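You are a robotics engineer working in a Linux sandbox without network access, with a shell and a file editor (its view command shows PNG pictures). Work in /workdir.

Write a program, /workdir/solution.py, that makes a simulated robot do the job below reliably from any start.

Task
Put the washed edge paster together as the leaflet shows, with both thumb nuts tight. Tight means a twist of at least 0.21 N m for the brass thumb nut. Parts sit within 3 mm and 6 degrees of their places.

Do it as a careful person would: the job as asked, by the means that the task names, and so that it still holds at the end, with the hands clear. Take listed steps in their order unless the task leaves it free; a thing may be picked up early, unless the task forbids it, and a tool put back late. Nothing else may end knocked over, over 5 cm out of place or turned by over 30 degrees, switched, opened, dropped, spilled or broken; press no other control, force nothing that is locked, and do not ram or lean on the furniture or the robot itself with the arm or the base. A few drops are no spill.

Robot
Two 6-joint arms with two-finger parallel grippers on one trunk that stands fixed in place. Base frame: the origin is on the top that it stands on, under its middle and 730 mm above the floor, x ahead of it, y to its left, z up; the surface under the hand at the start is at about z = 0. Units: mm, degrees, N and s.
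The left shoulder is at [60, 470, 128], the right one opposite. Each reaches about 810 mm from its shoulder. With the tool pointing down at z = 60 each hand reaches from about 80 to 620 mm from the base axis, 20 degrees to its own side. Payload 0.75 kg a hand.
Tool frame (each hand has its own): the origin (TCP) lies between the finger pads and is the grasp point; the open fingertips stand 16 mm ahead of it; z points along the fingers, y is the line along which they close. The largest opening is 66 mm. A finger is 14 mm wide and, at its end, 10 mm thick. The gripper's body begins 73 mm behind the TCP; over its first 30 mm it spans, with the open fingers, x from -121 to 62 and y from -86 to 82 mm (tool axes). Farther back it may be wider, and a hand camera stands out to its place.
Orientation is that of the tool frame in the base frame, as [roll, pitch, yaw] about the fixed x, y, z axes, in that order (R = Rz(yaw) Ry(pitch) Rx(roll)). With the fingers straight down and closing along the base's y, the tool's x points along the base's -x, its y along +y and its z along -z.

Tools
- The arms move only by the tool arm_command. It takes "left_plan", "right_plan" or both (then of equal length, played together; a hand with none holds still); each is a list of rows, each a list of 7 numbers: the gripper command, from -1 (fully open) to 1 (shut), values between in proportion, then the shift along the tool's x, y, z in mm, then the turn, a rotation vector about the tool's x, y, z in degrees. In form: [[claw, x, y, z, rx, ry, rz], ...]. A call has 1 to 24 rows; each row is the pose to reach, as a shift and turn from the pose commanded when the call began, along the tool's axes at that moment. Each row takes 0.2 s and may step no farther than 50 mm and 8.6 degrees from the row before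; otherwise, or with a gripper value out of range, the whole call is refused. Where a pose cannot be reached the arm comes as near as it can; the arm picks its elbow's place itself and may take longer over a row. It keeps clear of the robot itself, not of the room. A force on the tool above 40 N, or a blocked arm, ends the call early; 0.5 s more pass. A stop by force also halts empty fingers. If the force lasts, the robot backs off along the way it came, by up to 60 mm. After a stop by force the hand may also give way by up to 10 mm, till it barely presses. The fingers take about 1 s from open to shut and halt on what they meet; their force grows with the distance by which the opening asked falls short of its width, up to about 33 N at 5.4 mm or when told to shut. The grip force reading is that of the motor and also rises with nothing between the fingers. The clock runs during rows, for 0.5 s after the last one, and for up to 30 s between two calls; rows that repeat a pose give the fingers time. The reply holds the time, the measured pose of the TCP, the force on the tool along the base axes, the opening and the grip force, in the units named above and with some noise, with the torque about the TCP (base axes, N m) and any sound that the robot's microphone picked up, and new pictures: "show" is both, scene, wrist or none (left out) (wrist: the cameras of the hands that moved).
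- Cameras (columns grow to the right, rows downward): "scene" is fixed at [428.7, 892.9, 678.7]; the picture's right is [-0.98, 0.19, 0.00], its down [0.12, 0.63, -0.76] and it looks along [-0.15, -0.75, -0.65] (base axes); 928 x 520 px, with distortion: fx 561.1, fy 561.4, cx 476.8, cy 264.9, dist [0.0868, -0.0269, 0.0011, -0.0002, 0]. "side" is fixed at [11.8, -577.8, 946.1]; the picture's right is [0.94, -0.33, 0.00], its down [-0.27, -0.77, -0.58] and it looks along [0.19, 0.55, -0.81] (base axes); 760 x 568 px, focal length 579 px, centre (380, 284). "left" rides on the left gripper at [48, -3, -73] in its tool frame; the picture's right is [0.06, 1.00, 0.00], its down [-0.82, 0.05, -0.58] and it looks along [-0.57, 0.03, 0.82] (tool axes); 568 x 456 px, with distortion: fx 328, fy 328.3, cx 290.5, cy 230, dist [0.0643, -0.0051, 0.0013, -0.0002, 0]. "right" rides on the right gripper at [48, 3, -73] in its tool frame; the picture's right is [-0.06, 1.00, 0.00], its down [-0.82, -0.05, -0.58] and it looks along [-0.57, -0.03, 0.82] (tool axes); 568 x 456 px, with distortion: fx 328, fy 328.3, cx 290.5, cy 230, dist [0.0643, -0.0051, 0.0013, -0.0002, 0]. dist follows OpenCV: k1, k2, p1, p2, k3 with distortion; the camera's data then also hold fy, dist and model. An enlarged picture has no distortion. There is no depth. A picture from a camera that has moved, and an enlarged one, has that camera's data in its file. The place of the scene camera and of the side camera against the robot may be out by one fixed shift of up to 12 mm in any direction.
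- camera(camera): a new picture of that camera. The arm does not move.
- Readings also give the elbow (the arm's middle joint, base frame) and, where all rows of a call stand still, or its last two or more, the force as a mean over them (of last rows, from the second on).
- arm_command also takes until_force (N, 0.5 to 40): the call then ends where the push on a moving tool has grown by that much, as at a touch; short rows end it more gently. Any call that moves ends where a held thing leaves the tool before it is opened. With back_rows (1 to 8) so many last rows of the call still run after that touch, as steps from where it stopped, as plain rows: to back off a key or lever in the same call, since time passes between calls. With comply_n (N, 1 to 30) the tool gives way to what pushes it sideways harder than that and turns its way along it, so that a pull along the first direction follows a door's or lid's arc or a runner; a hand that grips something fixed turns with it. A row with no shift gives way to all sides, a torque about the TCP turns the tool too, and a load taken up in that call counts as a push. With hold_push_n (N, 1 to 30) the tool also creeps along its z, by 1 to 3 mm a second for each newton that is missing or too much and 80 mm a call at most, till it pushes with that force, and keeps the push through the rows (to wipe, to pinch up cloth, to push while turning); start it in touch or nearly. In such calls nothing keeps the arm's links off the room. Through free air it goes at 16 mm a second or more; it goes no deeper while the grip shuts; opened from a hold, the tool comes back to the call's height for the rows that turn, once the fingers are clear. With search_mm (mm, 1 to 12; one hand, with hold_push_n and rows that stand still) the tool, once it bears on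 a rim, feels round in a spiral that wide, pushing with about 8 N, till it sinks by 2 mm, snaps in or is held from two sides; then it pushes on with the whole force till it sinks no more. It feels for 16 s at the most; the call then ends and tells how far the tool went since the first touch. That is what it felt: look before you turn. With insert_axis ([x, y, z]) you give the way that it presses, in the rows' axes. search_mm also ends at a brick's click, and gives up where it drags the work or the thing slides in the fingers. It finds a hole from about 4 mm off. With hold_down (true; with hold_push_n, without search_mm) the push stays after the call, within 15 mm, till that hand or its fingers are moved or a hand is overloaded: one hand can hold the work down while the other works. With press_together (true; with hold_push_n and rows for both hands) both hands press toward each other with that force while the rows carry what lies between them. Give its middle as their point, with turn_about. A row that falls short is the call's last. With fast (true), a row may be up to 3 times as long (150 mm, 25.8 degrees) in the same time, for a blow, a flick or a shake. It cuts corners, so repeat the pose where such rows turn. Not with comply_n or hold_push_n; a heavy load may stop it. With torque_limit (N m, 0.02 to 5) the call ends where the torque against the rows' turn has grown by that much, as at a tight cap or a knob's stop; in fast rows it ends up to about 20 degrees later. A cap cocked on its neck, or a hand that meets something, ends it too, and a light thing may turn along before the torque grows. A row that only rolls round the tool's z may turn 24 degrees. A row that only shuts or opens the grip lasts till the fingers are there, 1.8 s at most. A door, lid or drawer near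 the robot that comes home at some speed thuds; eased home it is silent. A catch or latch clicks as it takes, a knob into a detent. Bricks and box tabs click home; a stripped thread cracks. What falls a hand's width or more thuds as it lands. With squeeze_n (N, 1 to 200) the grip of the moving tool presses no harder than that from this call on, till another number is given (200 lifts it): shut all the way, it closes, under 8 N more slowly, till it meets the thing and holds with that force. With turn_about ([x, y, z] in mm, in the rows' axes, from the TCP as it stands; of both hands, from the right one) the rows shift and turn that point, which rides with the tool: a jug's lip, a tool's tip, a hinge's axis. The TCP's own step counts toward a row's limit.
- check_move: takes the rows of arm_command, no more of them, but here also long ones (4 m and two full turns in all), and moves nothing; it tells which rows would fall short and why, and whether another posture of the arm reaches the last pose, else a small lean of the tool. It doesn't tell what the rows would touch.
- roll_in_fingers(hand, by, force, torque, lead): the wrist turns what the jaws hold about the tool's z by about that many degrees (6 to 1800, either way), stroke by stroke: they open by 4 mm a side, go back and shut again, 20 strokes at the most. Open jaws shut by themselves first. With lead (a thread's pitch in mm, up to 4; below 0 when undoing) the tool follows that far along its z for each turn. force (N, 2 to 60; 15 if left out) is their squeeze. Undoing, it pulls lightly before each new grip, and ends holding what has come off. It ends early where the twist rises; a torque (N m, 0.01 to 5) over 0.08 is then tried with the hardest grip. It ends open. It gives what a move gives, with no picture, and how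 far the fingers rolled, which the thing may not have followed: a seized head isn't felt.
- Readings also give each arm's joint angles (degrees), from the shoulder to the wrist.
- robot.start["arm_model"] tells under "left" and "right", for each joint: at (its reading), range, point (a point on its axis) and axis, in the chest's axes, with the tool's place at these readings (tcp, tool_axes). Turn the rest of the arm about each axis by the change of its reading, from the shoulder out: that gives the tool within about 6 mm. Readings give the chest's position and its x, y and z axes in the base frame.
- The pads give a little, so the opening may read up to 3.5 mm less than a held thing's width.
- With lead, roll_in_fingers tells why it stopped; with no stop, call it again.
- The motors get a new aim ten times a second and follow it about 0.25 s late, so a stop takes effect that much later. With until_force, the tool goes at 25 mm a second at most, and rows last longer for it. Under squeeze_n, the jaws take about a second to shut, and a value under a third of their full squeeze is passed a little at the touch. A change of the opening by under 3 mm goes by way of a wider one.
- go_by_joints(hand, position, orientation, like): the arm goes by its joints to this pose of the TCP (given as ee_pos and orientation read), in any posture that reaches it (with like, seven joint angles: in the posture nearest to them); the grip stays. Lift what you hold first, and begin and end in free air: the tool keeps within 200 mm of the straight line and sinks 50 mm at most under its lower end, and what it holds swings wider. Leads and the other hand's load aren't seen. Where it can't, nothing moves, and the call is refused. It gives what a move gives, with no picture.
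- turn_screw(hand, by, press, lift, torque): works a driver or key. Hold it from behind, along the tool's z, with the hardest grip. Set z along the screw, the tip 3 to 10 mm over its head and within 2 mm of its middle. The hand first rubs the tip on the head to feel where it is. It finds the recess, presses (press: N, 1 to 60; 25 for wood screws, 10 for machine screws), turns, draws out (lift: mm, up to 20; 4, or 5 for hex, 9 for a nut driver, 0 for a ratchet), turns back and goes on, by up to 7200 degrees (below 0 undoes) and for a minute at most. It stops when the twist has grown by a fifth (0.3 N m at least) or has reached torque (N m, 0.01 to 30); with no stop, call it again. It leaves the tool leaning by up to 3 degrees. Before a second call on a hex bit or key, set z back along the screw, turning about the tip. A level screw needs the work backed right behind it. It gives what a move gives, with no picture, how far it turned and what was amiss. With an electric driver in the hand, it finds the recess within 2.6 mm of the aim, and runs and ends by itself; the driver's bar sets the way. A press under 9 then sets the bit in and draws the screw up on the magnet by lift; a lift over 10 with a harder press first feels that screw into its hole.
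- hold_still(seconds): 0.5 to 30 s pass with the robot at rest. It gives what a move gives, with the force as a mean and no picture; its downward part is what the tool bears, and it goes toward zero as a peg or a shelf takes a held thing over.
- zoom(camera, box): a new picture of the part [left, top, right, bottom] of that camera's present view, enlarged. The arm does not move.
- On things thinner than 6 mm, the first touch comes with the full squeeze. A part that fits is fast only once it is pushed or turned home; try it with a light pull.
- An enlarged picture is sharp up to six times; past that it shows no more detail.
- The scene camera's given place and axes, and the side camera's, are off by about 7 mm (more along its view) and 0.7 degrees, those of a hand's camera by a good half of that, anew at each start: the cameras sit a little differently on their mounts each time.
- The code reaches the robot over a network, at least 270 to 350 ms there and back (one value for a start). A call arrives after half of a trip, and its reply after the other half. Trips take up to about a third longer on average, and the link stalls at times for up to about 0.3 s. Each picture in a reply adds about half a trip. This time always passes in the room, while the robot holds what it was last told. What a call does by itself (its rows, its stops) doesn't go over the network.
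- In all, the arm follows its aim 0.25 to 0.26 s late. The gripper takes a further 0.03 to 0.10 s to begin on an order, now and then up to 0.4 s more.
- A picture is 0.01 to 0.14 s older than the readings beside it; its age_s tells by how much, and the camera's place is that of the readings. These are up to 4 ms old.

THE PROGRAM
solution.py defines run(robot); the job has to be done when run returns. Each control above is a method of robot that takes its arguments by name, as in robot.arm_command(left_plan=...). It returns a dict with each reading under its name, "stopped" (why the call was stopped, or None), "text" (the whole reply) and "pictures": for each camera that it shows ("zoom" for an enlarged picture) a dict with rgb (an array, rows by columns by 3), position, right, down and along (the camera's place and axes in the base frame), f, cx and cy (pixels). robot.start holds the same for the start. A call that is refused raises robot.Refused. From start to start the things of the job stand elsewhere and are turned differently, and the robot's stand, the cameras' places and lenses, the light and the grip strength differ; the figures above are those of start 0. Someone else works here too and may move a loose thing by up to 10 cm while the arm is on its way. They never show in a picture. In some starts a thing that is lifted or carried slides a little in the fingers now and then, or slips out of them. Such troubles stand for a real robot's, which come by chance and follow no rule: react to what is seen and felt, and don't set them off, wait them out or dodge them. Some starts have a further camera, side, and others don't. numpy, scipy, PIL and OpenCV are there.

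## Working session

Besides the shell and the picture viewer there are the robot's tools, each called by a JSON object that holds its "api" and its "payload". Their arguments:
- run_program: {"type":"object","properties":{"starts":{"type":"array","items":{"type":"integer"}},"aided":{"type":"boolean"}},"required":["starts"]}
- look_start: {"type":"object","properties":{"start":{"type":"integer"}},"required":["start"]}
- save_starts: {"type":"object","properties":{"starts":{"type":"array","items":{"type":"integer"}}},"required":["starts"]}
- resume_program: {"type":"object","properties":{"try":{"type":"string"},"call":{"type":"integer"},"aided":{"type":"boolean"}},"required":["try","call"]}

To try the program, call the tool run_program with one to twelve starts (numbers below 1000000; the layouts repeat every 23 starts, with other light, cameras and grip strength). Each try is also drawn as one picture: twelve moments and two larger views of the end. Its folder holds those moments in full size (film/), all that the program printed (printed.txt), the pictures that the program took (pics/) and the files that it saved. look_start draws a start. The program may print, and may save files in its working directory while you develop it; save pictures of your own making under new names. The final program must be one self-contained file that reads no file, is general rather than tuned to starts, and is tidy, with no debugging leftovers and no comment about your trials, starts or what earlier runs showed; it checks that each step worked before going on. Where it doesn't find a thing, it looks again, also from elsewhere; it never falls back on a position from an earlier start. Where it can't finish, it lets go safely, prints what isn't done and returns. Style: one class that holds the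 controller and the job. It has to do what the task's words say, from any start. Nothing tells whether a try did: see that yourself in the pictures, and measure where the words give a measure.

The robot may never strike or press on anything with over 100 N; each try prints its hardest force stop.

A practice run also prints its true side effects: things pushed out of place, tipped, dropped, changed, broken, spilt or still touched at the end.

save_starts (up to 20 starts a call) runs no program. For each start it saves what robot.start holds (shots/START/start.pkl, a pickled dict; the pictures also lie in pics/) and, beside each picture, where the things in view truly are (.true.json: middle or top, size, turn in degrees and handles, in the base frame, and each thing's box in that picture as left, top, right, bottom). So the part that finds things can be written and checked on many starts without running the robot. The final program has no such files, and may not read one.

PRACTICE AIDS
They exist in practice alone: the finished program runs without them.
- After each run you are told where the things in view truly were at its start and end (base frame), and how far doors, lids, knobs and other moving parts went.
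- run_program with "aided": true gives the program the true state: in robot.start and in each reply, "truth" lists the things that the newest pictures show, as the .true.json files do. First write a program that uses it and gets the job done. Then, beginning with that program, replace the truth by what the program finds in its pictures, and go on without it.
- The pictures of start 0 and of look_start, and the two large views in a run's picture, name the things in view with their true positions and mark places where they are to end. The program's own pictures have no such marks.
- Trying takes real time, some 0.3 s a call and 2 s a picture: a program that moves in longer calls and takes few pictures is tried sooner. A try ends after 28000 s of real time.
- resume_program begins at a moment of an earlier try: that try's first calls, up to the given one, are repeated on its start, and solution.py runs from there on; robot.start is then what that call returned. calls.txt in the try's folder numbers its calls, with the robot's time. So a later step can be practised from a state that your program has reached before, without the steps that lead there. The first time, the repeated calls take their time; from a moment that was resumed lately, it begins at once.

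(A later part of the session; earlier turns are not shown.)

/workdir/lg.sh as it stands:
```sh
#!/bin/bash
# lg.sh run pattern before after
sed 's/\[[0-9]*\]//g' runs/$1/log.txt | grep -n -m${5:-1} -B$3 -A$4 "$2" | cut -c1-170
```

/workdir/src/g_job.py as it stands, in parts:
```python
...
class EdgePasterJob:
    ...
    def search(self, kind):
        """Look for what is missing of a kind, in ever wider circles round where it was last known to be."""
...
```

{"api": "run_program", "payload": {"starts": [95,108,113,114,96,102,92,117], "aided": true}}

```text
start 95: the program ran to its end; ended at 1368 s after 793 calls; force stops 0; side effects: none; picture: runs/040_start95/film.png
truly, at the start (base frame, mm): edge paster frame middle [352.0, -127.0, 59.0], turned -91.0 degrees; white paste trough middle [153.0, -108.0, 13.0], turned -71.0 degrees; brass bearing middle [242.0, 84.0, 12.0], turned -27.0 degrees; blue bearing middle [78.0, 45.0, 17.0], turned -41.0 degrees; keeper plate middle [160.0, -260.0, 6.0], turned 82.0 degrees; brass bearing middle [288.0, 200.0, 12.0], turned -165.0 degrees; blue bearing middle [229.0, 9.0, 17.0], turned -44.0 degrees; keeper plate middle [194.0, -436.0, 6.0], turned -2.0 degrees; steel paste roller middle [296.0, -487.0, 21.0], turned 100.0 degrees; grey rubber roller middle [483.0, -434.0, 15.0], turned -93.0 degrees; red paste wiper middle [445.0, 308.0, 38.0], turned 25.0 degrees; yellow feed table middle [232.0, 335.0, 39.0], turned -111.0 degrees; brass thumb nut middle [204.0, -341.0, 9.0], turned -1.0 degrees; brass thumb nut middle [208.0, -539.0, 9.0], turned -155.0 degrees; letter a block middle [323.0, 486.0, 14.0], turned -90.0 degrees; roller cradle middle [395.0, -370.0, 18.0], turned -90.0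 degrees
truly, at the end (base frame, mm): edge paster frame middle [352.0, -127.0, 59.0], turned -91.0 degrees; white paste trough middle [359.0, -127.0, 27.0], turned -91.0 degrees; brass bearing middle [358.0, -206.0, 46.0], turned -91.0 degrees; blue bearing middle [358.0, -206.0, 75.0], turned -91.0 degrees; keeper plate middle [358.0, -204.0, 99.0], turned 89.0 degrees; brass bearing middle [361.0, -49.0, 46.0], turned 89.0 degrees; blue bearing middle [361.0, -49.0, 75.0], turned 89.0 degrees; keeper plate middle [361.0, -50.0, 99.0], turned 88.0 degrees; steel paste roller middle [359.0, -137.0, 52.0], turned -91.0 degrees; grey rubber roller middle [360.0, -127.0, 86.0], turned -91.0 degrees; red paste wiper middle [396.0, -127.0, 52.0], turned -91.0 degrees; yellow feed table middle [310.0, -126.0, 53.0], turned -91.0 degrees; brass thumb nut middle [381.0, -205.0, 113.0], turned 93.0 degrees; brass thumb nut middle [384.0, -50.0, 113.0], turned 29.0 degrees; letter a block middle [323.0, 486.0, 14.0], turned -90.0 degrees; letter h block middle [323.0, 548.0, 14.0], turned -82.0 degrees
Trouble: the right hand was held up: stopped in row 8 (right hand): the held thing left the tool; the commanded pose is now the measured one.
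The edge paster is put together, and both thumb nuts are tight. 
real 1500 cpu 180 calls 793

start 108: the program ran to its end; ended at 1370 s after 715 calls; force stops 0; side effects: none; picture: runs/040_start108/film.png
truly, at the start (base frame, mm): edge paster frame middle [314.0, 30.0, 59.0], turned -89.0 degrees; white paste trough middle [419.0, 227.0, 13.0], turned 7.0 degrees; brass bearing middle [457.0, 319.0, 12.0], turned -19.0 degrees; blue bearing middle [430.0, 140.0, 17.0], turned 103.0 degrees; keeper plate middle [406.0, -143.0, 6.0], turned 46.0 degrees; brass bearing middle [376.0, 446.0, 12.0], turned -7.0 degrees; blue bearing middle [201.0, 408.0, 17.0], turned -108.0 degrees; keeper plate middle [204.0, -317.0, 6.0], turned -6.0 degrees; steel paste roller middle [299.0, -431.0, 21.0], turned 163.0 degrees; grey rubber roller middle [200.0, -213.0, 15.0], turned -154.0 degrees; red paste wiper middle [162.0, 292.0, 38.0], turned -131.0 degrees; yellow feed table middle [277.0, 283.0, 39.0], turned 131.0 degrees; brass thumb nut middle [162.0, -36.0, 9.0], turned 74.0 degrees; brass thumb nut middle [134.0, -311.0, 9.0], turned 62.0 degrees; roller cradle middle [395.0, -270.0, 18.0], turned -90.0 degrees; leaflet middle [617.0, 48.0, 133.0], turned -88.0 degrees
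truly, at the end (base frame, mm): edge paster frame middle [313.0, 30.0, 59.0], turned -89.0 degrees; white paste trough middle [321.0, 30.0, 27.0], turned -89.0 degrees; brass bearing middle [322.0, -48.0, 46.0], turned -89.0 degrees; blue bearing middle [320.0, 108.0, 75.0], turned 91.0 degrees; keeper plate middle [323.0, -47.0, 99.0], turned -90.0 degrees; brass bearing middle [320.0, 108.0, 46.0], turned -89.0 degrees; blue bearing middle [322.0, -49.0, 75.0], turned 91.0 degrees; keeper plate middle [320.0, 109.0, 99.0], turned 91.0 degrees; steel paste roller middle [321.0, 19.0, 52.0], turned -89.0 degrees; grey rubber roller middle [321.0, 29.0, 86.0], turned 91.0 degrees; red paste wiper middle [358.0, 30.0, 52.0], turned -89.0 degrees; yellow feed table middle [272.0, 30.0, 53.0], turned -89.0 degrees; brass thumb nut middle [343.0, 108.0, 113.0], turned 88.0 degrees; brass thumb nut middle [345.0, -48.0, 113.0], turned 148.0 degrees; letter a block middle [323.0, 586.0, 14.0], turned -90.0 degrees; letter e block middle [255.0, 586.0, 14.0], turned -96.0 degrees
Trouble: the right hand was held up: stopped in row 1 (right hand): the held thing left the tool; the commanded pose is now the measured one.
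Trouble: the left hand was held up: stopped in row 1 (left hand): the held thing left the tool; the commanded pose is now the measured one.
The edge paster is put together, and both thumb nuts are tight. 
real 1474 cpu 175 calls 715

start 113: the program ran to its end; ended at 1246 s after 643 calls; force stops 0; side effects: none; picture: runs/040_start113/film.png
truly, at the start (base frame, mm): edge paster frame middle [224.0, 8.0, 59.0], turned 106.0 degrees; white paste trough middle [267.0, 206.0, 13.0], turned -171.0 degrees; brass bearing middle [397.0, 22.0, 12.0], turned -51.0 degrees; blue bearing middle [311.0, 494.0, 17.0], turned 116.0 degrees; keeper plate middle [444.0, -106.0, 6.0], turned -129.0 degrees; brass bearing middle [364.0, 156.0, 12.0], turned 173.0 degrees; blue bearing middle [462.0, 101.0, 17.0], turned -85.0 degrees; keeper plate middle [230.0, -216.0, 6.0], turned -64.0 degrees; steel paste roller middle [310.0, -483.0, 21.0], turned 121.0 degrees; grey rubber roller middle [449.0, -168.0, 17.0], turned -78.0 degrees; red paste wiper middle [171.0, 206.0, 38.0], turned -109.0 degrees; yellow feed table middle [429.0, 265.0, 39.0], turned 9.0 degrees; brass thumb nut middle [43.0, -243.0, 9.0], turned -57.0 degrees; brass thumb nut middle [570.0, -268.0, 9.0], turned 23.0 degrees; roller cradle middle [377.0, -269.0, 18.0], turned -91.0 degrees; leaflet middle [612.0, 3.0, 133.0], turned -86.0 degrees
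truly, at the end (base frame, mm): edge paster frame middle [224.0, 8.0, 59.0], turned 106.0 degrees; white paste trough middle [216.0, 6.0, 27.0], turned 107.0 degrees; brass bearing middle [238.0, -69.0, 46.0], turned -73.0 degrees; blue bearing middle [194.0, 80.0, 75.0], turned -73.0 degrees; keeper plate middle [194.0, 80.0, 99.0], turned 107.0 degrees; brass bearing middle [194.0, 80.0, 46.0], turned 107.0 degrees; blue bearing middle [238.0, -70.0, 75.0], turned -73.0 degrees; keeper plate middle [238.0, -69.0, 99.0], turned -74.0 degrees; steel paste roller middle [213.0, 15.0, 52.0], turned 107.0 degrees; grey rubber roller middle [216.0, 4.0, 86.0], turned 107.0 degrees; red paste wiper middle [181.0, -4.0, 52.0], turned 107.0 degrees; yellow feed table middle [263.0, 20.0, 53.0], turned 107.0 degrees; brass thumb nut middle [216.0, -75.0, 113.0], turned 48.0 degrees; brass thumb nut middle [172.0, 74.0, 113.0], turned -19.0 degrees; letter a block middle [323.0, 586.0, 14.0], turned -90.0 degrees; letter e block middle [255.0, 586.0, 14.0], turned -96.0 degrees
Trouble: the left hand was held up: stopped in row 11 (left hand): the held thing left the tool; the commanded pose is now the measured one.
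Trouble: the keeper plate is not where it was.
The edge paster is put together, and both thumb nuts are tight. 
real 1412 cpu 178 calls 643

start 114: the program ran to its end; ended at 1203 s after 607 calls; force stops 0; side effects: none; picture: runs/040_start114/film.png
truly, at the start (base frame, mm): edge paster frame middle [294.0, 24.0, 59.0], turned -85.0 degrees; white paste trough middle [104.0, 13.0, 13.0], turned -62.0 degrees; brass bearing middle [361.0, 276.0, 12.0], turned -27.0 degrees; blue bearing middle [325.0, 367.0, 17.0], turned -69.0 degrees; keeper plate middle [439.0, 101.0, 6.0], turned 49.0 degrees; brass bearing middle [92.0, 171.0, 12.0], turned -122.0 degrees; blue bearing middle [285.0, 233.0, 17.0], turned -70.0 degrees; keeper plate middle [439.0, -109.0, 6.0], turned -145.0 degrees; steel paste roller middle [388.0, -281.0, 34.0], turned -74.0 degrees; grey rubber roller middle [204.0, -291.0, 15.0], turned 122.0 degrees; red paste wiper middle [407.0, 402.0, 38.0], turned -80.0 degrees; yellow feed table middle [543.0, 302.0, 39.0], turned -25.0 degrees; brass thumb nut middle [194.0, -343.0, 9.0], turned -2.0 degrees; brass thumb nut middle [163.0, -96.0, 9.0], turned 111.0 degrees; roller cradle middle [419.0, -262.0, 18.0], turned -74.0 degrees; leaflet middle [616.0, -10.0, 133.0], turned -89.0 degrees
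truly, at the end (base frame, mm): edge paster frame middle [294.0, 24.0, 59.0], turned -86.0 degrees; white paste trough middle [301.0, 25.0, 27.0], turned 94.0 degrees; brass bearing middle [295.0, 103.0, 46.0], turned -86.0 degrees; blue bearing middle [307.0, -54.0, 75.0], turned 94.0 degrees; keeper plate middle [295.0, 103.0, 99.0], turned -86.0 degrees; brass bearing middle [307.0, -52.0, 46.0], turned 94.0 degrees; blue bearing middle [295.0, 103.0, 75.0], turned 94.0 degrees; keeper plate middle [307.0, -54.0, 99.0], turned 94.0 degrees; steel paste roller middle [302.0, 16.0, 52.0], turned -86.0 degrees; grey rubber roller middle [301.0, 24.0, 86.0], turned -86.0 degrees; red paste wiper middle [338.0, 28.0, 52.0], turned -86.0 degrees; yellow feed table middle [251.0, 21.0, 53.0], turned -86.0 degrees; brass thumb nut middle [331.0, -51.0, 113.0], turned 79.0 degrees; brass thumb nut middle [319.0, 104.0, 113.0], turned 111.0 degrees; letter a block middle [323.0, 586.0, 14.0], turned -90.0 degrees; letter e block middle [255.0, 586.0, 14.0], turned -96.0 degrees
The edge paster is put together, and both thumb nuts are tight. 
real 1323 cpu 135 calls 607

start 96: the program ran to its end; ended at 1397 s after 786 calls; force stops 0; side effects: none; picture: runs/040_start96/film.png
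truly, at the start (base frame, mm): edge paster frame middle [229.0, -85.0, 59.0], turned -10.0 degrees; white paste trough middle [236.0, 163.0, 13.0], turned -57.0 degrees; brass bearing middle [221.0, 255.0, 12.0], turned 154.0 degrees; blue bearing middle [401.0, 169.0, 17.0], turned 99.0 degrees; keeper plate middle [76.0, -293.0, 6.0], turned 12.0 degrees; brass bearing middle [135.0, 358.0, 12.0], turned 158.0 degrees; blue bearing middle [18.0, 142.0, 17.0], turned -99.0 degrees; keeper plate middle [179.0, -369.0, 6.0], turned -115.0 degrees; steel paste roller middle [329.0, -359.0, 34.0], turned -87.0 degrees; grey rubber roller middle [390.0, -138.0, 15.0], turned -94.0 degrees; red paste wiper middle [373.0, 61.0, 38.0], turned 157.0 degrees; yellow feed table middle [346.0, 314.0, 39.0], turned 22.0 degrees; brass thumb nut middle [240.0, -508.0, 9.0], turned 97.0 degrees; brass thumb nut middle [151.0, -283.0, 9.0], turned -72.0 degrees; roller cradle middle [364.0, -347.0, 18.0], turned -87.0 degrees; leaflet middle [561.0, 8.0, 133.0], turned -85.0 degrees
truly, at the end (base frame, mm): edge paster frame middle [229.0, -85.0, 59.0], turned -10.0 degrees; white paste trough middle [231.0, -78.0, 27.0], turned 170.0 degrees; brass bearing middle [154.0, -63.0, 46.0], turned 170.0 degrees; blue bearing middle [154.0, -64.0, 75.0], turned -10.0 degrees; keeper plate middle [155.0, -64.0, 99.0], turned -10.0 degrees; brass bearing middle [308.0, -91.0, 46.0], turned -10.0 degrees; blue bearing middle [308.0, -91.0, 75.0], turned -10.0 degrees; keeper plate middle [308.0, -91.0, 99.0], turned 170.0 degrees; steel paste roller middle [242.0, -79.0, 52.0], turned -10.0 degrees; grey rubber roller middle [231.0, -78.0, 86.0], turned 170.0 degrees; red paste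 wiper middle [238.0, -42.0, 52.0], turned -10.0 degrees; yellow feed table middle [221.0, -126.0, 53.0], turned -10.0 degrees; brass thumb nut middle [311.0, -69.0, 113.0], turned 24.0 degrees; brass thumb nut middle [158.0, -41.0, 113.0], turned 144.0 degrees; roller cradle middle [364.0, -347.0, 18.0], turned -87.0 degrees; letter e block middle [205.0, 536.0, 14.0], turned -96.0 degrees
Trouble: the rubber roller is not where it was.
The edge paster is put together, and both thumb nuts are tight. 
real 1549 cpu 185 calls 786

start 102: the program ran to its end; ended at 1341 s after 716 calls; force stops 0; side effects: none; picture: runs/040_start102/film.png
truly, at the start (base frame, mm): edge paster frame middle [267.0, -78.0, 59.0], turned -85.0 degrees; white paste trough middle [271.0, 288.0, 13.0], turned 31.0 degrees; brass bearing middle [537.0, 248.0, 12.0], turned -97.0 degrees; blue bearing middle [135.0, -59.0, 17.0], turned -14.0 degrees; keeper plate middle [87.0, -6.0, 6.0], turned -8.0 degrees; brass bearing middle [62.0, 286.0, 12.0], turned 102.0 degrees; blue bearing middle [125.0, 177.0, 17.0], turned -142.0 degrees; keeper plate middle [179.0, -286.0, 6.0], turned -78.0 degrees; steel paste roller middle [343.0, -318.0, 34.0], turned -97.0 degrees; grey rubber roller middle [447.0, -189.0, 20.0], turned 90.0 degrees; red paste wiper middle [236.0, 105.0, 38.0], turned 100.0 degrees; yellow feed table middle [393.0, 146.0, 39.0], turned -104.0 degrees; brass thumb nut middle [94.0, -222.0, 9.0], turned 174.0 degrees; brass thumb nut middle [259.0, -255.0, 9.0], turned -147.0 degrees; roller cradle middle [379.0, -312.0, 18.0], turned -97.0 degrees; letter a block middle [273.0, 536.0, 14.0], turned -90.0 degrees
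truly, at the end (base frame, mm): edge paster frame middle [267.0, -78.0, 59.0], turned -85.0 degrees; white paste trough middle [275.0, -77.0, 27.0], turned 95.0 degrees; brass bearing middle [282.0, -155.0, 46.0], turned 95.0 degrees; blue bearing middle [282.0, -155.0, 75.0], turned -85.0 degrees; keeper plate middle [268.0, 0.0, 99.0], turned 95.0 degrees; brass bearing middle [268.0, 0.0, 46.0], turned 95.0 degrees; blue bearing middle [268.0, 0.0, 75.0], turned 95.0 degrees; keeper plate middle [282.0, -154.0, 99.0], turned -85.0 degrees; steel paste roller middle [275.0, -88.0, 52.0], turned -85.0 degrees; grey rubber roller middle [274.0, -78.0, 86.0], turned -85.0 degrees; red paste wiper middle [311.0, -74.0, 52.0], turned -86.0 degrees; yellow feed table middle [226.0, -82.0, 53.0], turned -85.0 degrees; brass thumb nut middle [291.0, 3.0, 113.0], turned -79.0 degrees; brass thumb nut middle [305.0, -153.0, 113.0], turned 20.0 degrees; letter a block middle [273.0, 536.0, 14.0], turned -90.0 degrees; letter h block middle [273.0, 598.0, 14.0], turned -82.0 degrees
The edge paster is put together, and both thumb nuts are tight. 
real 1494 cpu 179 calls 716

start 92: the program ran to its end; ended at 1319 s after 728 calls; force stops 0; side effects: none; picture: runs/040_start92/film.png
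truly, at the start (base frame, mm): edge paster frame middle [329.0, 101.0, 59.0], turned 171.0 degrees; white paste trough middle [240.0, 433.0, 13.0], turned 95.0 degrees; brass bearing middle [66.0, 139.0, 12.0], turned -67.0 degrees; blue bearing middle [450.0, 336.0, 17.0], turned 89.0 degrees; keeper plate middle [196.0, -53.0, 6.0], turned 14.0 degrees; brass bearing middle [85.0, 196.0, 12.0], turned 81.0 degrees; blue bearing middle [149.0, 157.0, 17.0], turned 165.0 degrees; keeper plate middle [455.0, -298.0, 6.0], turned 29.0 degrees; steel paste roller middle [268.0, -259.0, 34.0], turned -99.0 degrees; grey rubber roller middle [423.0, -123.0, 15.0], turned 89.0 degrees; red paste wiper middle [400.0, 522.0, 38.0], turned -145.0 degrees; yellow feed table middle [375.0, 274.0, 39.0], turned -71.0 degrees; brass thumb nut middle [316.0, -430.0, 9.0], turned 77.0 degrees; brass thumb nut middle [390.0, -123.0, 9.0], turned -177.0 degrees; leaflet middle [574.0, 50.0, 133.0], turned -90.0 degrees; roller cradle middle [304.0, -255.0, 18.0], turned -99.0 degrees
truly, at the end (base frame, mm): edge paster frame middle [329.0, 101.0, 59.0], turned 171.0 degrees; white paste trough middle [328.0, 93.0, 27.0], turned 171.0 degrees; brass bearing middle [251.0, 105.0, 46.0], turned -9.0 degrees; blue bearing middle [405.0, 81.0, 75.0], turned 171.0 degrees; keeper plate middle [405.0, 80.0, 99.0], turned 171.0 degrees; brass bearing middle [405.0, 81.0, 46.0], turned 171.0 degrees; blue bearing middle [250.0, 105.0, 75.0], turned 171.0 degrees; keeper plate middle [251.0, 104.0, 99.0], turned -9.0 degrees; steel paste roller middle [317.0, 94.0, 52.0], turned 171.0 degrees; grey rubber roller middle [327.0, 94.0, 86.0], turned 171.0 degrees; red paste wiper middle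 [322.0, 57.0, 52.0], turned 171.0 degrees; yellow feed table middle [335.0, 142.0, 53.0], turned 171.0 degrees; brass thumb nut middle [401.0, 58.0, 113.0], turned -76.0 degrees; brass thumb nut middle [247.0, 82.0, 113.0], turned 128.0 degrees; letter a block middle [273.0, 636.0, 14.0], turned -90.0 degrees; brown bag bundle middle [140.0, -650.0, 71.0], turned -90.0 degrees
The edge paster is put together, and both thumb nuts are tight. 
real 1507 cpu 204 calls 728

start 117: the program ran to its end; ended at 1182 s after 597 calls; force stops 0; side effects: none; picture: runs/040_start117/film.png
truly, at the start (base frame, mm): edge paster frame middle [359.0, 34.0, 59.0], turned 97.0 degrees; white paste trough middle [389.0, 228.0, 13.0], turned 122.0 degrees; brass bearing middle [229.0, 332.0, 12.0], turned -159.0 degrees; blue bearing middle [408.0, 361.0, 17.0], turned -89.0 degrees; keeper plate middle [284.0, -131.0, 6.0], turned -120.0 degrees; brass bearing middle [216.0, 210.0, 12.0], turned 4.0 degrees; blue bearing middle [113.0, 30.0, 17.0], turned -51.0 degrees; keeper plate middle [100.0, -246.0, 6.0], turned -83.0 degrees; steel paste roller middle [266.0, -375.0, 21.0], turned -91.0 degrees; grey rubber roller middle [501.0, -339.0, 15.0], turned 85.0 degrees; red paste wiper middle [195.0, 9.0, 38.0], turned -50.0 degrees; yellow feed table middle [513.0, 431.0, 39.0], turned 4.0 degrees; brass thumb nut middle [274.0, -221.0, 9.0], turned -38.0 degrees; brass thumb nut middle [376.0, -390.0, 9.0], turned 141.0 degrees; roller cradle middle [395.0, -270.0, 18.0], turned -90.0 degrees; leaflet middle [614.0, -8.0, 133.0], turned -88.0 degrees
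truly, at the end (base frame, mm): edge paster frame middle [359.0, 34.0, 59.0], turned 97.0 degrees; white paste trough middle [352.0, 33.0, 27.0], turned 98.0 degrees; brass bearing middle [361.0, -45.0, 46.0], turned 97.0 degrees; blue bearing middle [341.0, 111.0, 75.0], turned 98.0 degrees; keeper plate middle [341.0, 111.0, 99.0], turned -82.0 degrees; brass bearing middle [341.0, 110.0, 46.0], turned -82.0 degrees; blue bearing middle [362.0, -45.0, 75.0], turned 98.0 degrees; keeper plate middle [362.0, -43.0, 99.0], turned 98.0 degrees; steel paste roller middle [350.0, 42.0, 52.0], turned 98.0 degrees; grey rubber roller middle [352.0, 33.0, 86.0], turned -82.0 degrees; red paste wiper middle [316.0, 28.0, 52.0], turned 97.0 degrees; yellow feed table middle [401.0, 39.0, 53.0], turned 97.0 degrees; brass thumb nut middle [339.0, -47.0, 113.0], turned 39.0 degrees; brass thumb nut middle [318.0, 108.0, 113.0], turned -79.0 degrees; letter a block middle [323.0, 586.0, 14.0], turned -90.0 degrees; letter e block middle [255.0, 586.0, 14.0], turned -96.0 degrees
Trouble: the brass bearing is not where it was.
The edge paster is put together, and both thumb nuts are tight. 
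real 1332 cpu 155 calls 597
```

```bash
cd /workdir; grep truth runs/040_start96/replies.txt | tail -1 | cut -c1-600; for d in runs/040*; do echo $d $(grep -h "twists" $d/log.txt | sed 's/ \+/ /g' | tr -d '\n' | cut -c1-400); done; grep -h SAID runs/040*/log.txt | sed 's/^.*SAID [0-9]* //; s/[0-9.]\+/N/g' | cut -c1-120 | sort | uniq -c | sort -rn | head -20
```

```text
786 truth [{"name": "edge paster frame", "centre": [229.0, -85.0, 59.0], "yaw": -10.0, "tilt": 0, "foot_top_z": [0.0, 119.0]}, {"name": "white paste trough", "centre": [231.0, -78.0, 27.0], "yaw": 170.0, "tilt": 0, "foot_top_z": [14.0, 40.0]}, {"name": "brass bearing", "centre": [154.0, -63.0, 46.0], "yaw": 170.0, "tilt": 0, "foot_top_z": [34.0, 58.0]}, {"name": "blue bearing", "centre": [154.0, -64.0, 75.0], "yaw": -10.0, "tilt": 0, "foot_top_z": [58.0, 92.0]}, {"name": "keeper plate", "centre": [155.0, -64.0, 99.0], "yaw": -10.0, "tilt": 0, "foot_top_z": [93.0, 105.0]}, {"name": "brass beari
runs/040_start102 twists [0.16 0.26 0.23 0.22 0.17 0.14 0.14 0.1 0.04 0.05 0.13 0.27 0.3 0.39] twists [0.08 0.08 0.1 0.01 0.02 0.14 0.18 0.25 0.29 0.27 0.34 0.37]
runs/040_start108 twists [0.12 0.18 0.2 0.15 0.15 0.06 0.1 0.03 0.14 0.2 0.28 0.41 0.38] twists [0.02 0.29 0.33 0.4 ]
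runs/040_start113 twists [0.11 0.29 0.36 0.41] twists [0.09 0.27 0.34 0.38]
runs/040_start114 twists [0.17 0.14 0.11 0.06 0.14 0.17 0.22 0.29 0.26 0.33 0.35] twists [0.14 0.29 0.32]
runs/040_start117 twists [0.06 0.29 0.25] twists [0.04 0.28 0.38 0.39] twists [0.16 0.16 0.12 0.09 0.13 0.21 0.23 0.27 0.32 0.35]
runs/040_start92 twists [0.25 0.32] twists [0.27 0.31 0.35]
runs/040_start95 twists [0.13 0.32 0.4 ] twists [0.11 0.26 0.35 0.34]
runs/040_start96 twists [0.07 0.16 0.14 0.2 0.26 0.29 0.32 0.34] twists [0.06 0.29 0.36 0.37]
     11 stopped in row N (right hand): the torque grew by the amount asked; the commanded pose is now the measured one
      6 stopped in row N (left hand): the torque grew by the amount asked; the commanded pose is now the measured one
      2 stopped in row N (right hand): the held thing left the tool; the commanded pose is now the measured one
      2 stopped in row N (left hand): the held thing left the tool; the commanded pose is now the measured one
```

```bash
cd /workdir; ./lg.sh 040_start102 "twists" 32 3 2 | cut -c1-110 | sed -n 1,75p; grep -n "torque grew" -A14 runs/040_start102/replies.txt | head -16 | cut -c1-130
```

```text
302-  frame: 0.81 of 392 [ 0.2  0.   0.1  0.  -0.   0. ]
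303-  seated thumb nut: 0.77 of 318 [-0.4 -0.9 -0.5 -1.2  1.1 -0. ]
304-== call 486 t=884.3 thumb nut
305-  frame: 0.80 of 371 [-0.2  0.1  0.5 -0.   0.  -0. ]
306-    at the nut [ 1.3  0.2 19.7]
307-    at the nut [ 0.5 -0.1  7.9]
308-    at the nut [ 0.3 -0.7  4.8]
309-    at the nut [ 0.2 -0.8  1. ]
310-    at the nut [ 0.2 -0.8  1. ]
311-    wrist 159 twist 0.08 foot 112.1
312-    at the nut [ 0.8 -0.   1.2]
313-    at the nut [ 0.8 -0.   1.2]
314-    wrist 159 twist 0.05 foot 110.8
315-    at the nut [0.5 0.1 1.8]
316-    at the nut [ 0.2 -0.   0.3]
317-    wrist 159 twist 0.04 foot 109.5
318-    at the nut [0.4 1.2 0.8]
319-    at the nut [-0.6  0.1 -0.2]
320-    wrist 159 twist 0.00 foot 108.1
321-    at the nut [-0.2  0.8  0.4]
322-    at the nut [-0.2  0.8  0.4]
323-    wrist 31 twist 0.07 foot 106.8
324-    wrist 159 twist 0.06 foot 106.8
325-    at the nut [0.9 1.5 0.8]
326-    at the nut [0.3 0.7 0.7]
327-    wrist 31 twist 0.02 foot 105.5
328-    wrist 159 twist 0.04 foot 105.5
329-    at the nut [1.2 0.9 0.4]
330-    at the nut [-0.1  0.2  0.1]
331-    wrist 31 twist 0.01 foot 105.0
332-   SAID 532 stopped in row 12 (right hand): the torque grew by the amount asked; the commanded pose is now
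333-    wrist 111 twist -0.08 foot 105.0
334:    twists [0.16 0.26 0.23 0.22 0.17 0.14 0.14 0.1  0.04 0.05 0.13 0.27 0.3  0.39]
335-  frame: 0.93 of 400 [-0.2 -0.3  0.4 -0.   0.   0.1]
336-  seated thumb nut: 0.67 of 325 [ 0.3  0.4 -0.5 -0.2  0.2  0. ]
337-== call 553 t=1020.6 thumb nut
--
359-  frame: 0.86 of 400 [-0.3 -0.3  0.4 -0.   0.  -0. ]
360-  seated thumb nut: 0.80 of 318 [-0.1 -1.2 -0.7 -1.4 -0.7  0.6]
361-== call 582 t=1071.8 thumb nut
362-  frame: 0.85 of 343 [-0.2  0.1  0.4 -0.  -0.  -0. ]
363-    at the nut [-0.   0.7 17.9]
364-    at the nut [-0.5 -0.2  7.5]
365-    at the nut [-0.3 -0.   3.6]
366-    at the nut [ 1.1 -0.8  0.8]
367-    at the nut [ 1.1 -0.9  0.9]
368-    wrist 159 twist 0.05 foot 112.4
369-    at the nut [ 0.5  0.9 -0.2]
370-    at the nut [0.3 0.  0.7]
371-    wrist 160 twist 0.05 foot 111.1
372-    at the nut [0.6 0.6 0.6]
373-    at the nut [0.6 0.6 0.6]
374-    wrist 159 twist 0.05 foot 109.7
375-    at the nut [0.1 0.5 0.1]
376-    at the nut [0.1 0.5 0.1]
377-    wrist 160 twist 0.01 foot 108.4
378-    at the nut [0.5 1.6 0. ]
379-    at the nut [0.2 1.1 0.1]
380-    wrist 32 twist 0.04 foot 107.1
381-    wrist 160 twist -0.00 foot 107.1
382-    at the nut [0.5 0.4 1.2]
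383-    at the nut [0.5 0.4 1.2]
384-    wrist 32 twist 0.06 foot 105.7
385-    wrist 160 twist 0.03 foot 105.7
386-    at the nut [-0.  -0.6 -0.4]
387-    at the nut [-0.  -0.6 -0.4]
388-    wrist 32 twist 0.06 foot 105.0
389-   SAID 629 stopped in row 11 (right hand): the torque grew by the amount asked; the commanded pose is now
390-    wrist 108 twist -0.13 foot 105.0
391:    twists [0.08 0.08 0.1  0.01 0.02 0.14 0.18 0.25 0.29 0.27 0.34 0.37]
392-  frame: 0.77 of 400 [ 0.1 -0.4  0.4 -0.   0.   0. ]
393-  seated thumb nut: 0.79 of 318 [ 0.4  0.2 -0.4 -0.1 -0.1  0. ]
394-== call 648 t=1204.1 thumb nut
894:532 arm_command t=997.0 right pos=[304.1, -147.1, 127.7] F=[0.3, 0.2, 0.4] op=26.7 gf=24.7 stop=stopped in row 12 (right hand)
895-532 truth [{"name": "edge paster frame", "centre": [267.0, -78.0, 59.0], "yaw": -85.0, "tilt": 0, "foot_top_z": [0.0, 119.0]},
896-533 arm_command t=998.0 right pos=[304.1, -147.1, 127.7] F=[0.3, 1.4, 0.8] op=26.7 gf=25.0 stop=None 
897-533 truth [{"name": "edge paster frame", "centre": [267.0, -78.0, 59.0], "yaw": -85.0, "tilt": 0, "foot_top_z": [0.0, 119.0]},
898-534 arm_command t=999.1 right pos=[303.9, -146.9, 127.7] F=[1.8, 0.3, -0.1] op=26.8 gf=25.3 stop=None 
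899-534 truth [{"name": "edge paster frame", "centre": [267.0, -78.0, 59.0], "yaw": -85.0, "tilt": 0, "foot_top_z": [0.0, 119.0]},
900-535 arm_command t=1000.3 right pos=[303.8, -146.8, 127.7] F=[1.1, 0.4, -0.1] op=26.9 gf=25.6 stop=None 
901-535 truth [{"name": "edge paster frame", "centre": [267.0, -78.0, 59.0], "yaw": -85.0, "tilt": 0, "foot_top_z": [0.0, 119.0]},
902-536 arm_command t=1001.4 right pos=[303.8, -146.8, 127.7] F=[0.8, 0.3, 0.0] op=27.2 gf=24.8 stop=None 
903-536 truth [{"name": "edge paster frame", "centre": [267.0, -78.0, 59.0], "yaw": -85.0, "tilt": 0, "foot_top_z": [0.0, 119.0]},
904-537 arm_command t=1002.5 right pos=[303.8, -146.8, 127.7] F=[-2.4, -3.2, 0.3] op=27.0 gf=24.5 stop=None 
905-537 truth [{"name": "edge paster frame", "centre": [267.0, -78.0, 59.0], "yaw": -85.0, "tilt": 0, "foot_top_z": [0.0, 119.0]},
906-538 arm_command t=1003.5 right pos=[303.7, -146.8, 127.7] F=[-2.6, -2.4, -0.5] op=27.0 gf=25.5 stop=None 
907-538 truth [{"name": "edge paster frame", "centre": [267.0, -78.0, 59.0], "yaw": -85.0, "tilt": 0, "foot_top_z": [0.0, 119.0]},
908-539 arm_command t=1004.5 right pos=[303.7, -146.8, 127.7] F=[-2.1, -2.6, 0.5] op=27.0 gf=25.4 stop=None 
--
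```

```bash
cd /workdir; cat > tw.py <<'EOF'
import sys,json,re,glob
for d in sys.argv[1:]:
    L=open(d+'/replies.txt').read().split('\n');rows={}
    for l in L:
        if not l: continue
        n=int(l.split()[0]);r=rows.setdefault(n,{})
        if ' truth ' in l:
            T=json.loads(l.split(' truth ',1)[1]);r['T']=T
        else: r['l']=l
    for n,r in rows.items():
        if 'torque grew' in r.get('l',''):
            ops=[]
            for k in range(n,n+16):
                m=re.search(r'op=([\d.]+)',rows[k].get('l',''))
                if not m or float(m.group(1))>35: break
                ops.append((m.group(1),[t['yaw'] for t in rows[k].get('T',[]) if 'nut' in t['name'] and t['centre'][2]>100]))
            print(d[-8:],n,' '.join(o for o,_ in ops),ops[0][1],ops[-1][1])
EOF
python3 tw.py runs/040*
```

```text
start102 532 26.7 26.7 26.8 26.9 27.2 27.0 27.0 27.0 26.7 26.6 26.9 26.4 26.4 26.4 26.4 26.4 [24.0] [20.0]
start102 629 26.9 26.9 26.7 26.8 26.7 26.5 26.5 26.5 26.5 26.5 26.5 26.5 26.9 26.5 [-70.0, 20.0] [-79.0, 20.0]
start108 531 26.9 26.8 26.8 27.1 27.1 27.1 26.8 26.7 26.4 26.5 26.5 26.5 26.5 26.5 26.5 [93.0] [88.0]
start108 639 26.7 26.6 26.3 26.3 26.3 26.3 [88.0, 150.0] [88.0, 148.0]
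start113 469 26.3 26.4 26.4 26.4 26.4 26.4 [50.0] [48.0]
start113 574 26.6 26.3 26.3 26.7 26.7 26.7 [48.0, -17.0] [48.0, -19.0]
start114 439 26.9 26.9 26.9 27.1 26.5 26.4 26.6 26.6 26.6 26.6 26.6 26.6 26.6 [122.0] [111.0]
start114 536 26.5 26.5 26.5 26.5 26.5 [80.0, 111.0] [79.0, 111.0]
start117 419 26.9 26.9 26.9 26.9 26.9 [43.0] [43.0]
start117 429 26.7 26.6 26.6 26.6 26.6 26.6 [41.0] [39.0]
start117 519 26.9 26.9 26.9 26.8 26.6 26.6 26.5 26.5 26.5 26.5 26.5 26.5 [39.0, -72.0] [39.0, -80.0]
_start92 565 26.8 26.8 26.8 26.8 [130.0] [128.0]
_start92 657 26.3 26.3 26.3 26.3 26.3 [-72.0, 128.0] [-76.0, 128.0]
_start95 569 26.3 26.2 26.3 26.3 26.3 [94.0] [93.0]
_start95 661 26.5 26.4 26.5 26.5 26.5 26.5 [93.0, 32.0] [93.0, 29.0]
_start96 604 26.7 26.7 26.4 26.3 26.3 26.3 26.3 26.3 26.3 26.3 [150.0] [143.0]
_start96 694 26.4 26.4 26.4 26.5 26.5 26.5 [28.0, 144.0] [24.0, 144.0]
```

```bash
cd /workdir; cat > sm.py <<'EOF'
import sys,re,glob,json,numpy as np
SEAT={'trough':[(0,8,27)],'brass bearing':[(-78,8,46),(78,8,46)],'blue':[(-78,8,75),(78,8,75)],'keeper':[(-78,8,99),(78,8,99)],'steel':[(10,8,51.5)],'rubber':[(0,8,85.5)],'wiper':[(0,44.25,51.5)],'feed':[(0,-42,53)],'thumb':[(-78,31,113.5),(78,31,113.5)]}
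for d in sorted(glob.glob('runs/'+sys.argv[1]+'*')):
    s=re.sub(r'\[\d+\]','',open(d+'/log.txt').read())
    cal=[float(x) for x in re.findall(r'calibration: ([\d.]+)',s)];fg=re.findall(r'fingers: ([\d.]+)',s)
    ent={};kind=None
    for l in s.split('\n'):
        if l.startswith('== call'): kind=l.split(None,4)[4]
        if 'dip 4.5 0.0' in l: ent[kind]=ent.get(kind,0)+1
    N={'trough':1,'steel roller':1,'rubber roller':1,'feed table':1,'wiper':1}
    extra={k:v-N.get(k,2) for k,v in ent.items() if v>N.get(k,2)}
    held=[float(x) for x in re.findall(r'held [a-z ]+: ([\d.]+)',s)];fr=[float(x) for x in re.findall(r'  frame: ([\d.]+) of',s)]
    seated=[float(x) for x in re.findall(r'seated [a-z ]+: ([\d.]+)',s)];loose=[float(x) for x in re.findall(r'\n  (?!held|seated|frame)[a-z ]+: ([\d.]+) of',s)]
    room=[float(x) for x in re.findall(r'room ([-\d.]+)',s)]
    q=[(m[0],float(m[1])) for m in re.findall(r'\n  ([a-z ]+): ([\d.]+)@',s)]
    print(d[5:],'fing',fg,'cal',min(cal),'held',min(held),'frame',min(fr),'seated',min(seated),len(seated),'loose',sorted(loose)[:3],'room',min(room),'retries',extra,'lowq',[x for x in q if x[1]<0.62])
EOF
python3 sm.py 040
```

```text
040_start102 fing ['0.97', '0.95'] cal 0.75 held 0.66 frame 0.6 seated 0.67 15 loose [0.74, 0.75, 0.79] room 1.5 retries {} lowq [('cradle', 0.57), ('brass bearing', 0.61)]
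040_start108 fing ['0.98', '0.97'] cal 0.72 held 0.42 frame 0.67 seated 0.61 16 loose [0.73, 0.79, 0.8] room 1.9 retries {'thumb nut': 2} lowq []
040_start113 fing ['0.97', '0.97'] cal 0.69 held 0.68 frame 0.54 seated 0.7 15 loose [0.07, 0.76, 0.78] room 2.3 retries {'thumb nut': 2} lowq [('keeper plate', 0.56)]
040_start114 fing ['0.96', '0.96'] cal 0.73 held 0.64 frame 0.62 seated 0.61 15 loose [0.72, 0.78, 0.79] room 0.8 retries {'keeper plate': 1} lowq []
040_start117 fing ['0.97', '0.97'] cal 0.7 held 0.69 frame 0.64 seated 0.65 15 loose [0.0, 0.57, 0.74] room 1.1 retries {} lowq [('blue bearing', 0.6), ('brass bearing', 0.54)]
040_start92 fing ['0.97', '0.97'] cal 0.73 held 0.74 frame 0.63 seated 0.71 15 loose [0.74, 0.75, 0.79] room 0.5 retries {'thumb nut': 2} lowq []
040_start95 fing ['0.93', '0.95'] cal 0.71 held 0.69 frame 0.71 seated 0.7 17 loose [0.75, 0.81, 0.82] room 1.8 retries {} lowq [('brass bearing', 0.56)]
040_start96 fing ['0.95', '0.95'] cal 0.65 held 0.67 frame 0.55 seated 0.63 16 loose [0.06, 0.65, 0.79] room 1.6 retries {'blue bearing': 2, 'wiper': 2} lowq [('cradle', 0.55), ('brass bearing', 0.54), ('rubber roller', 0.56)]
```

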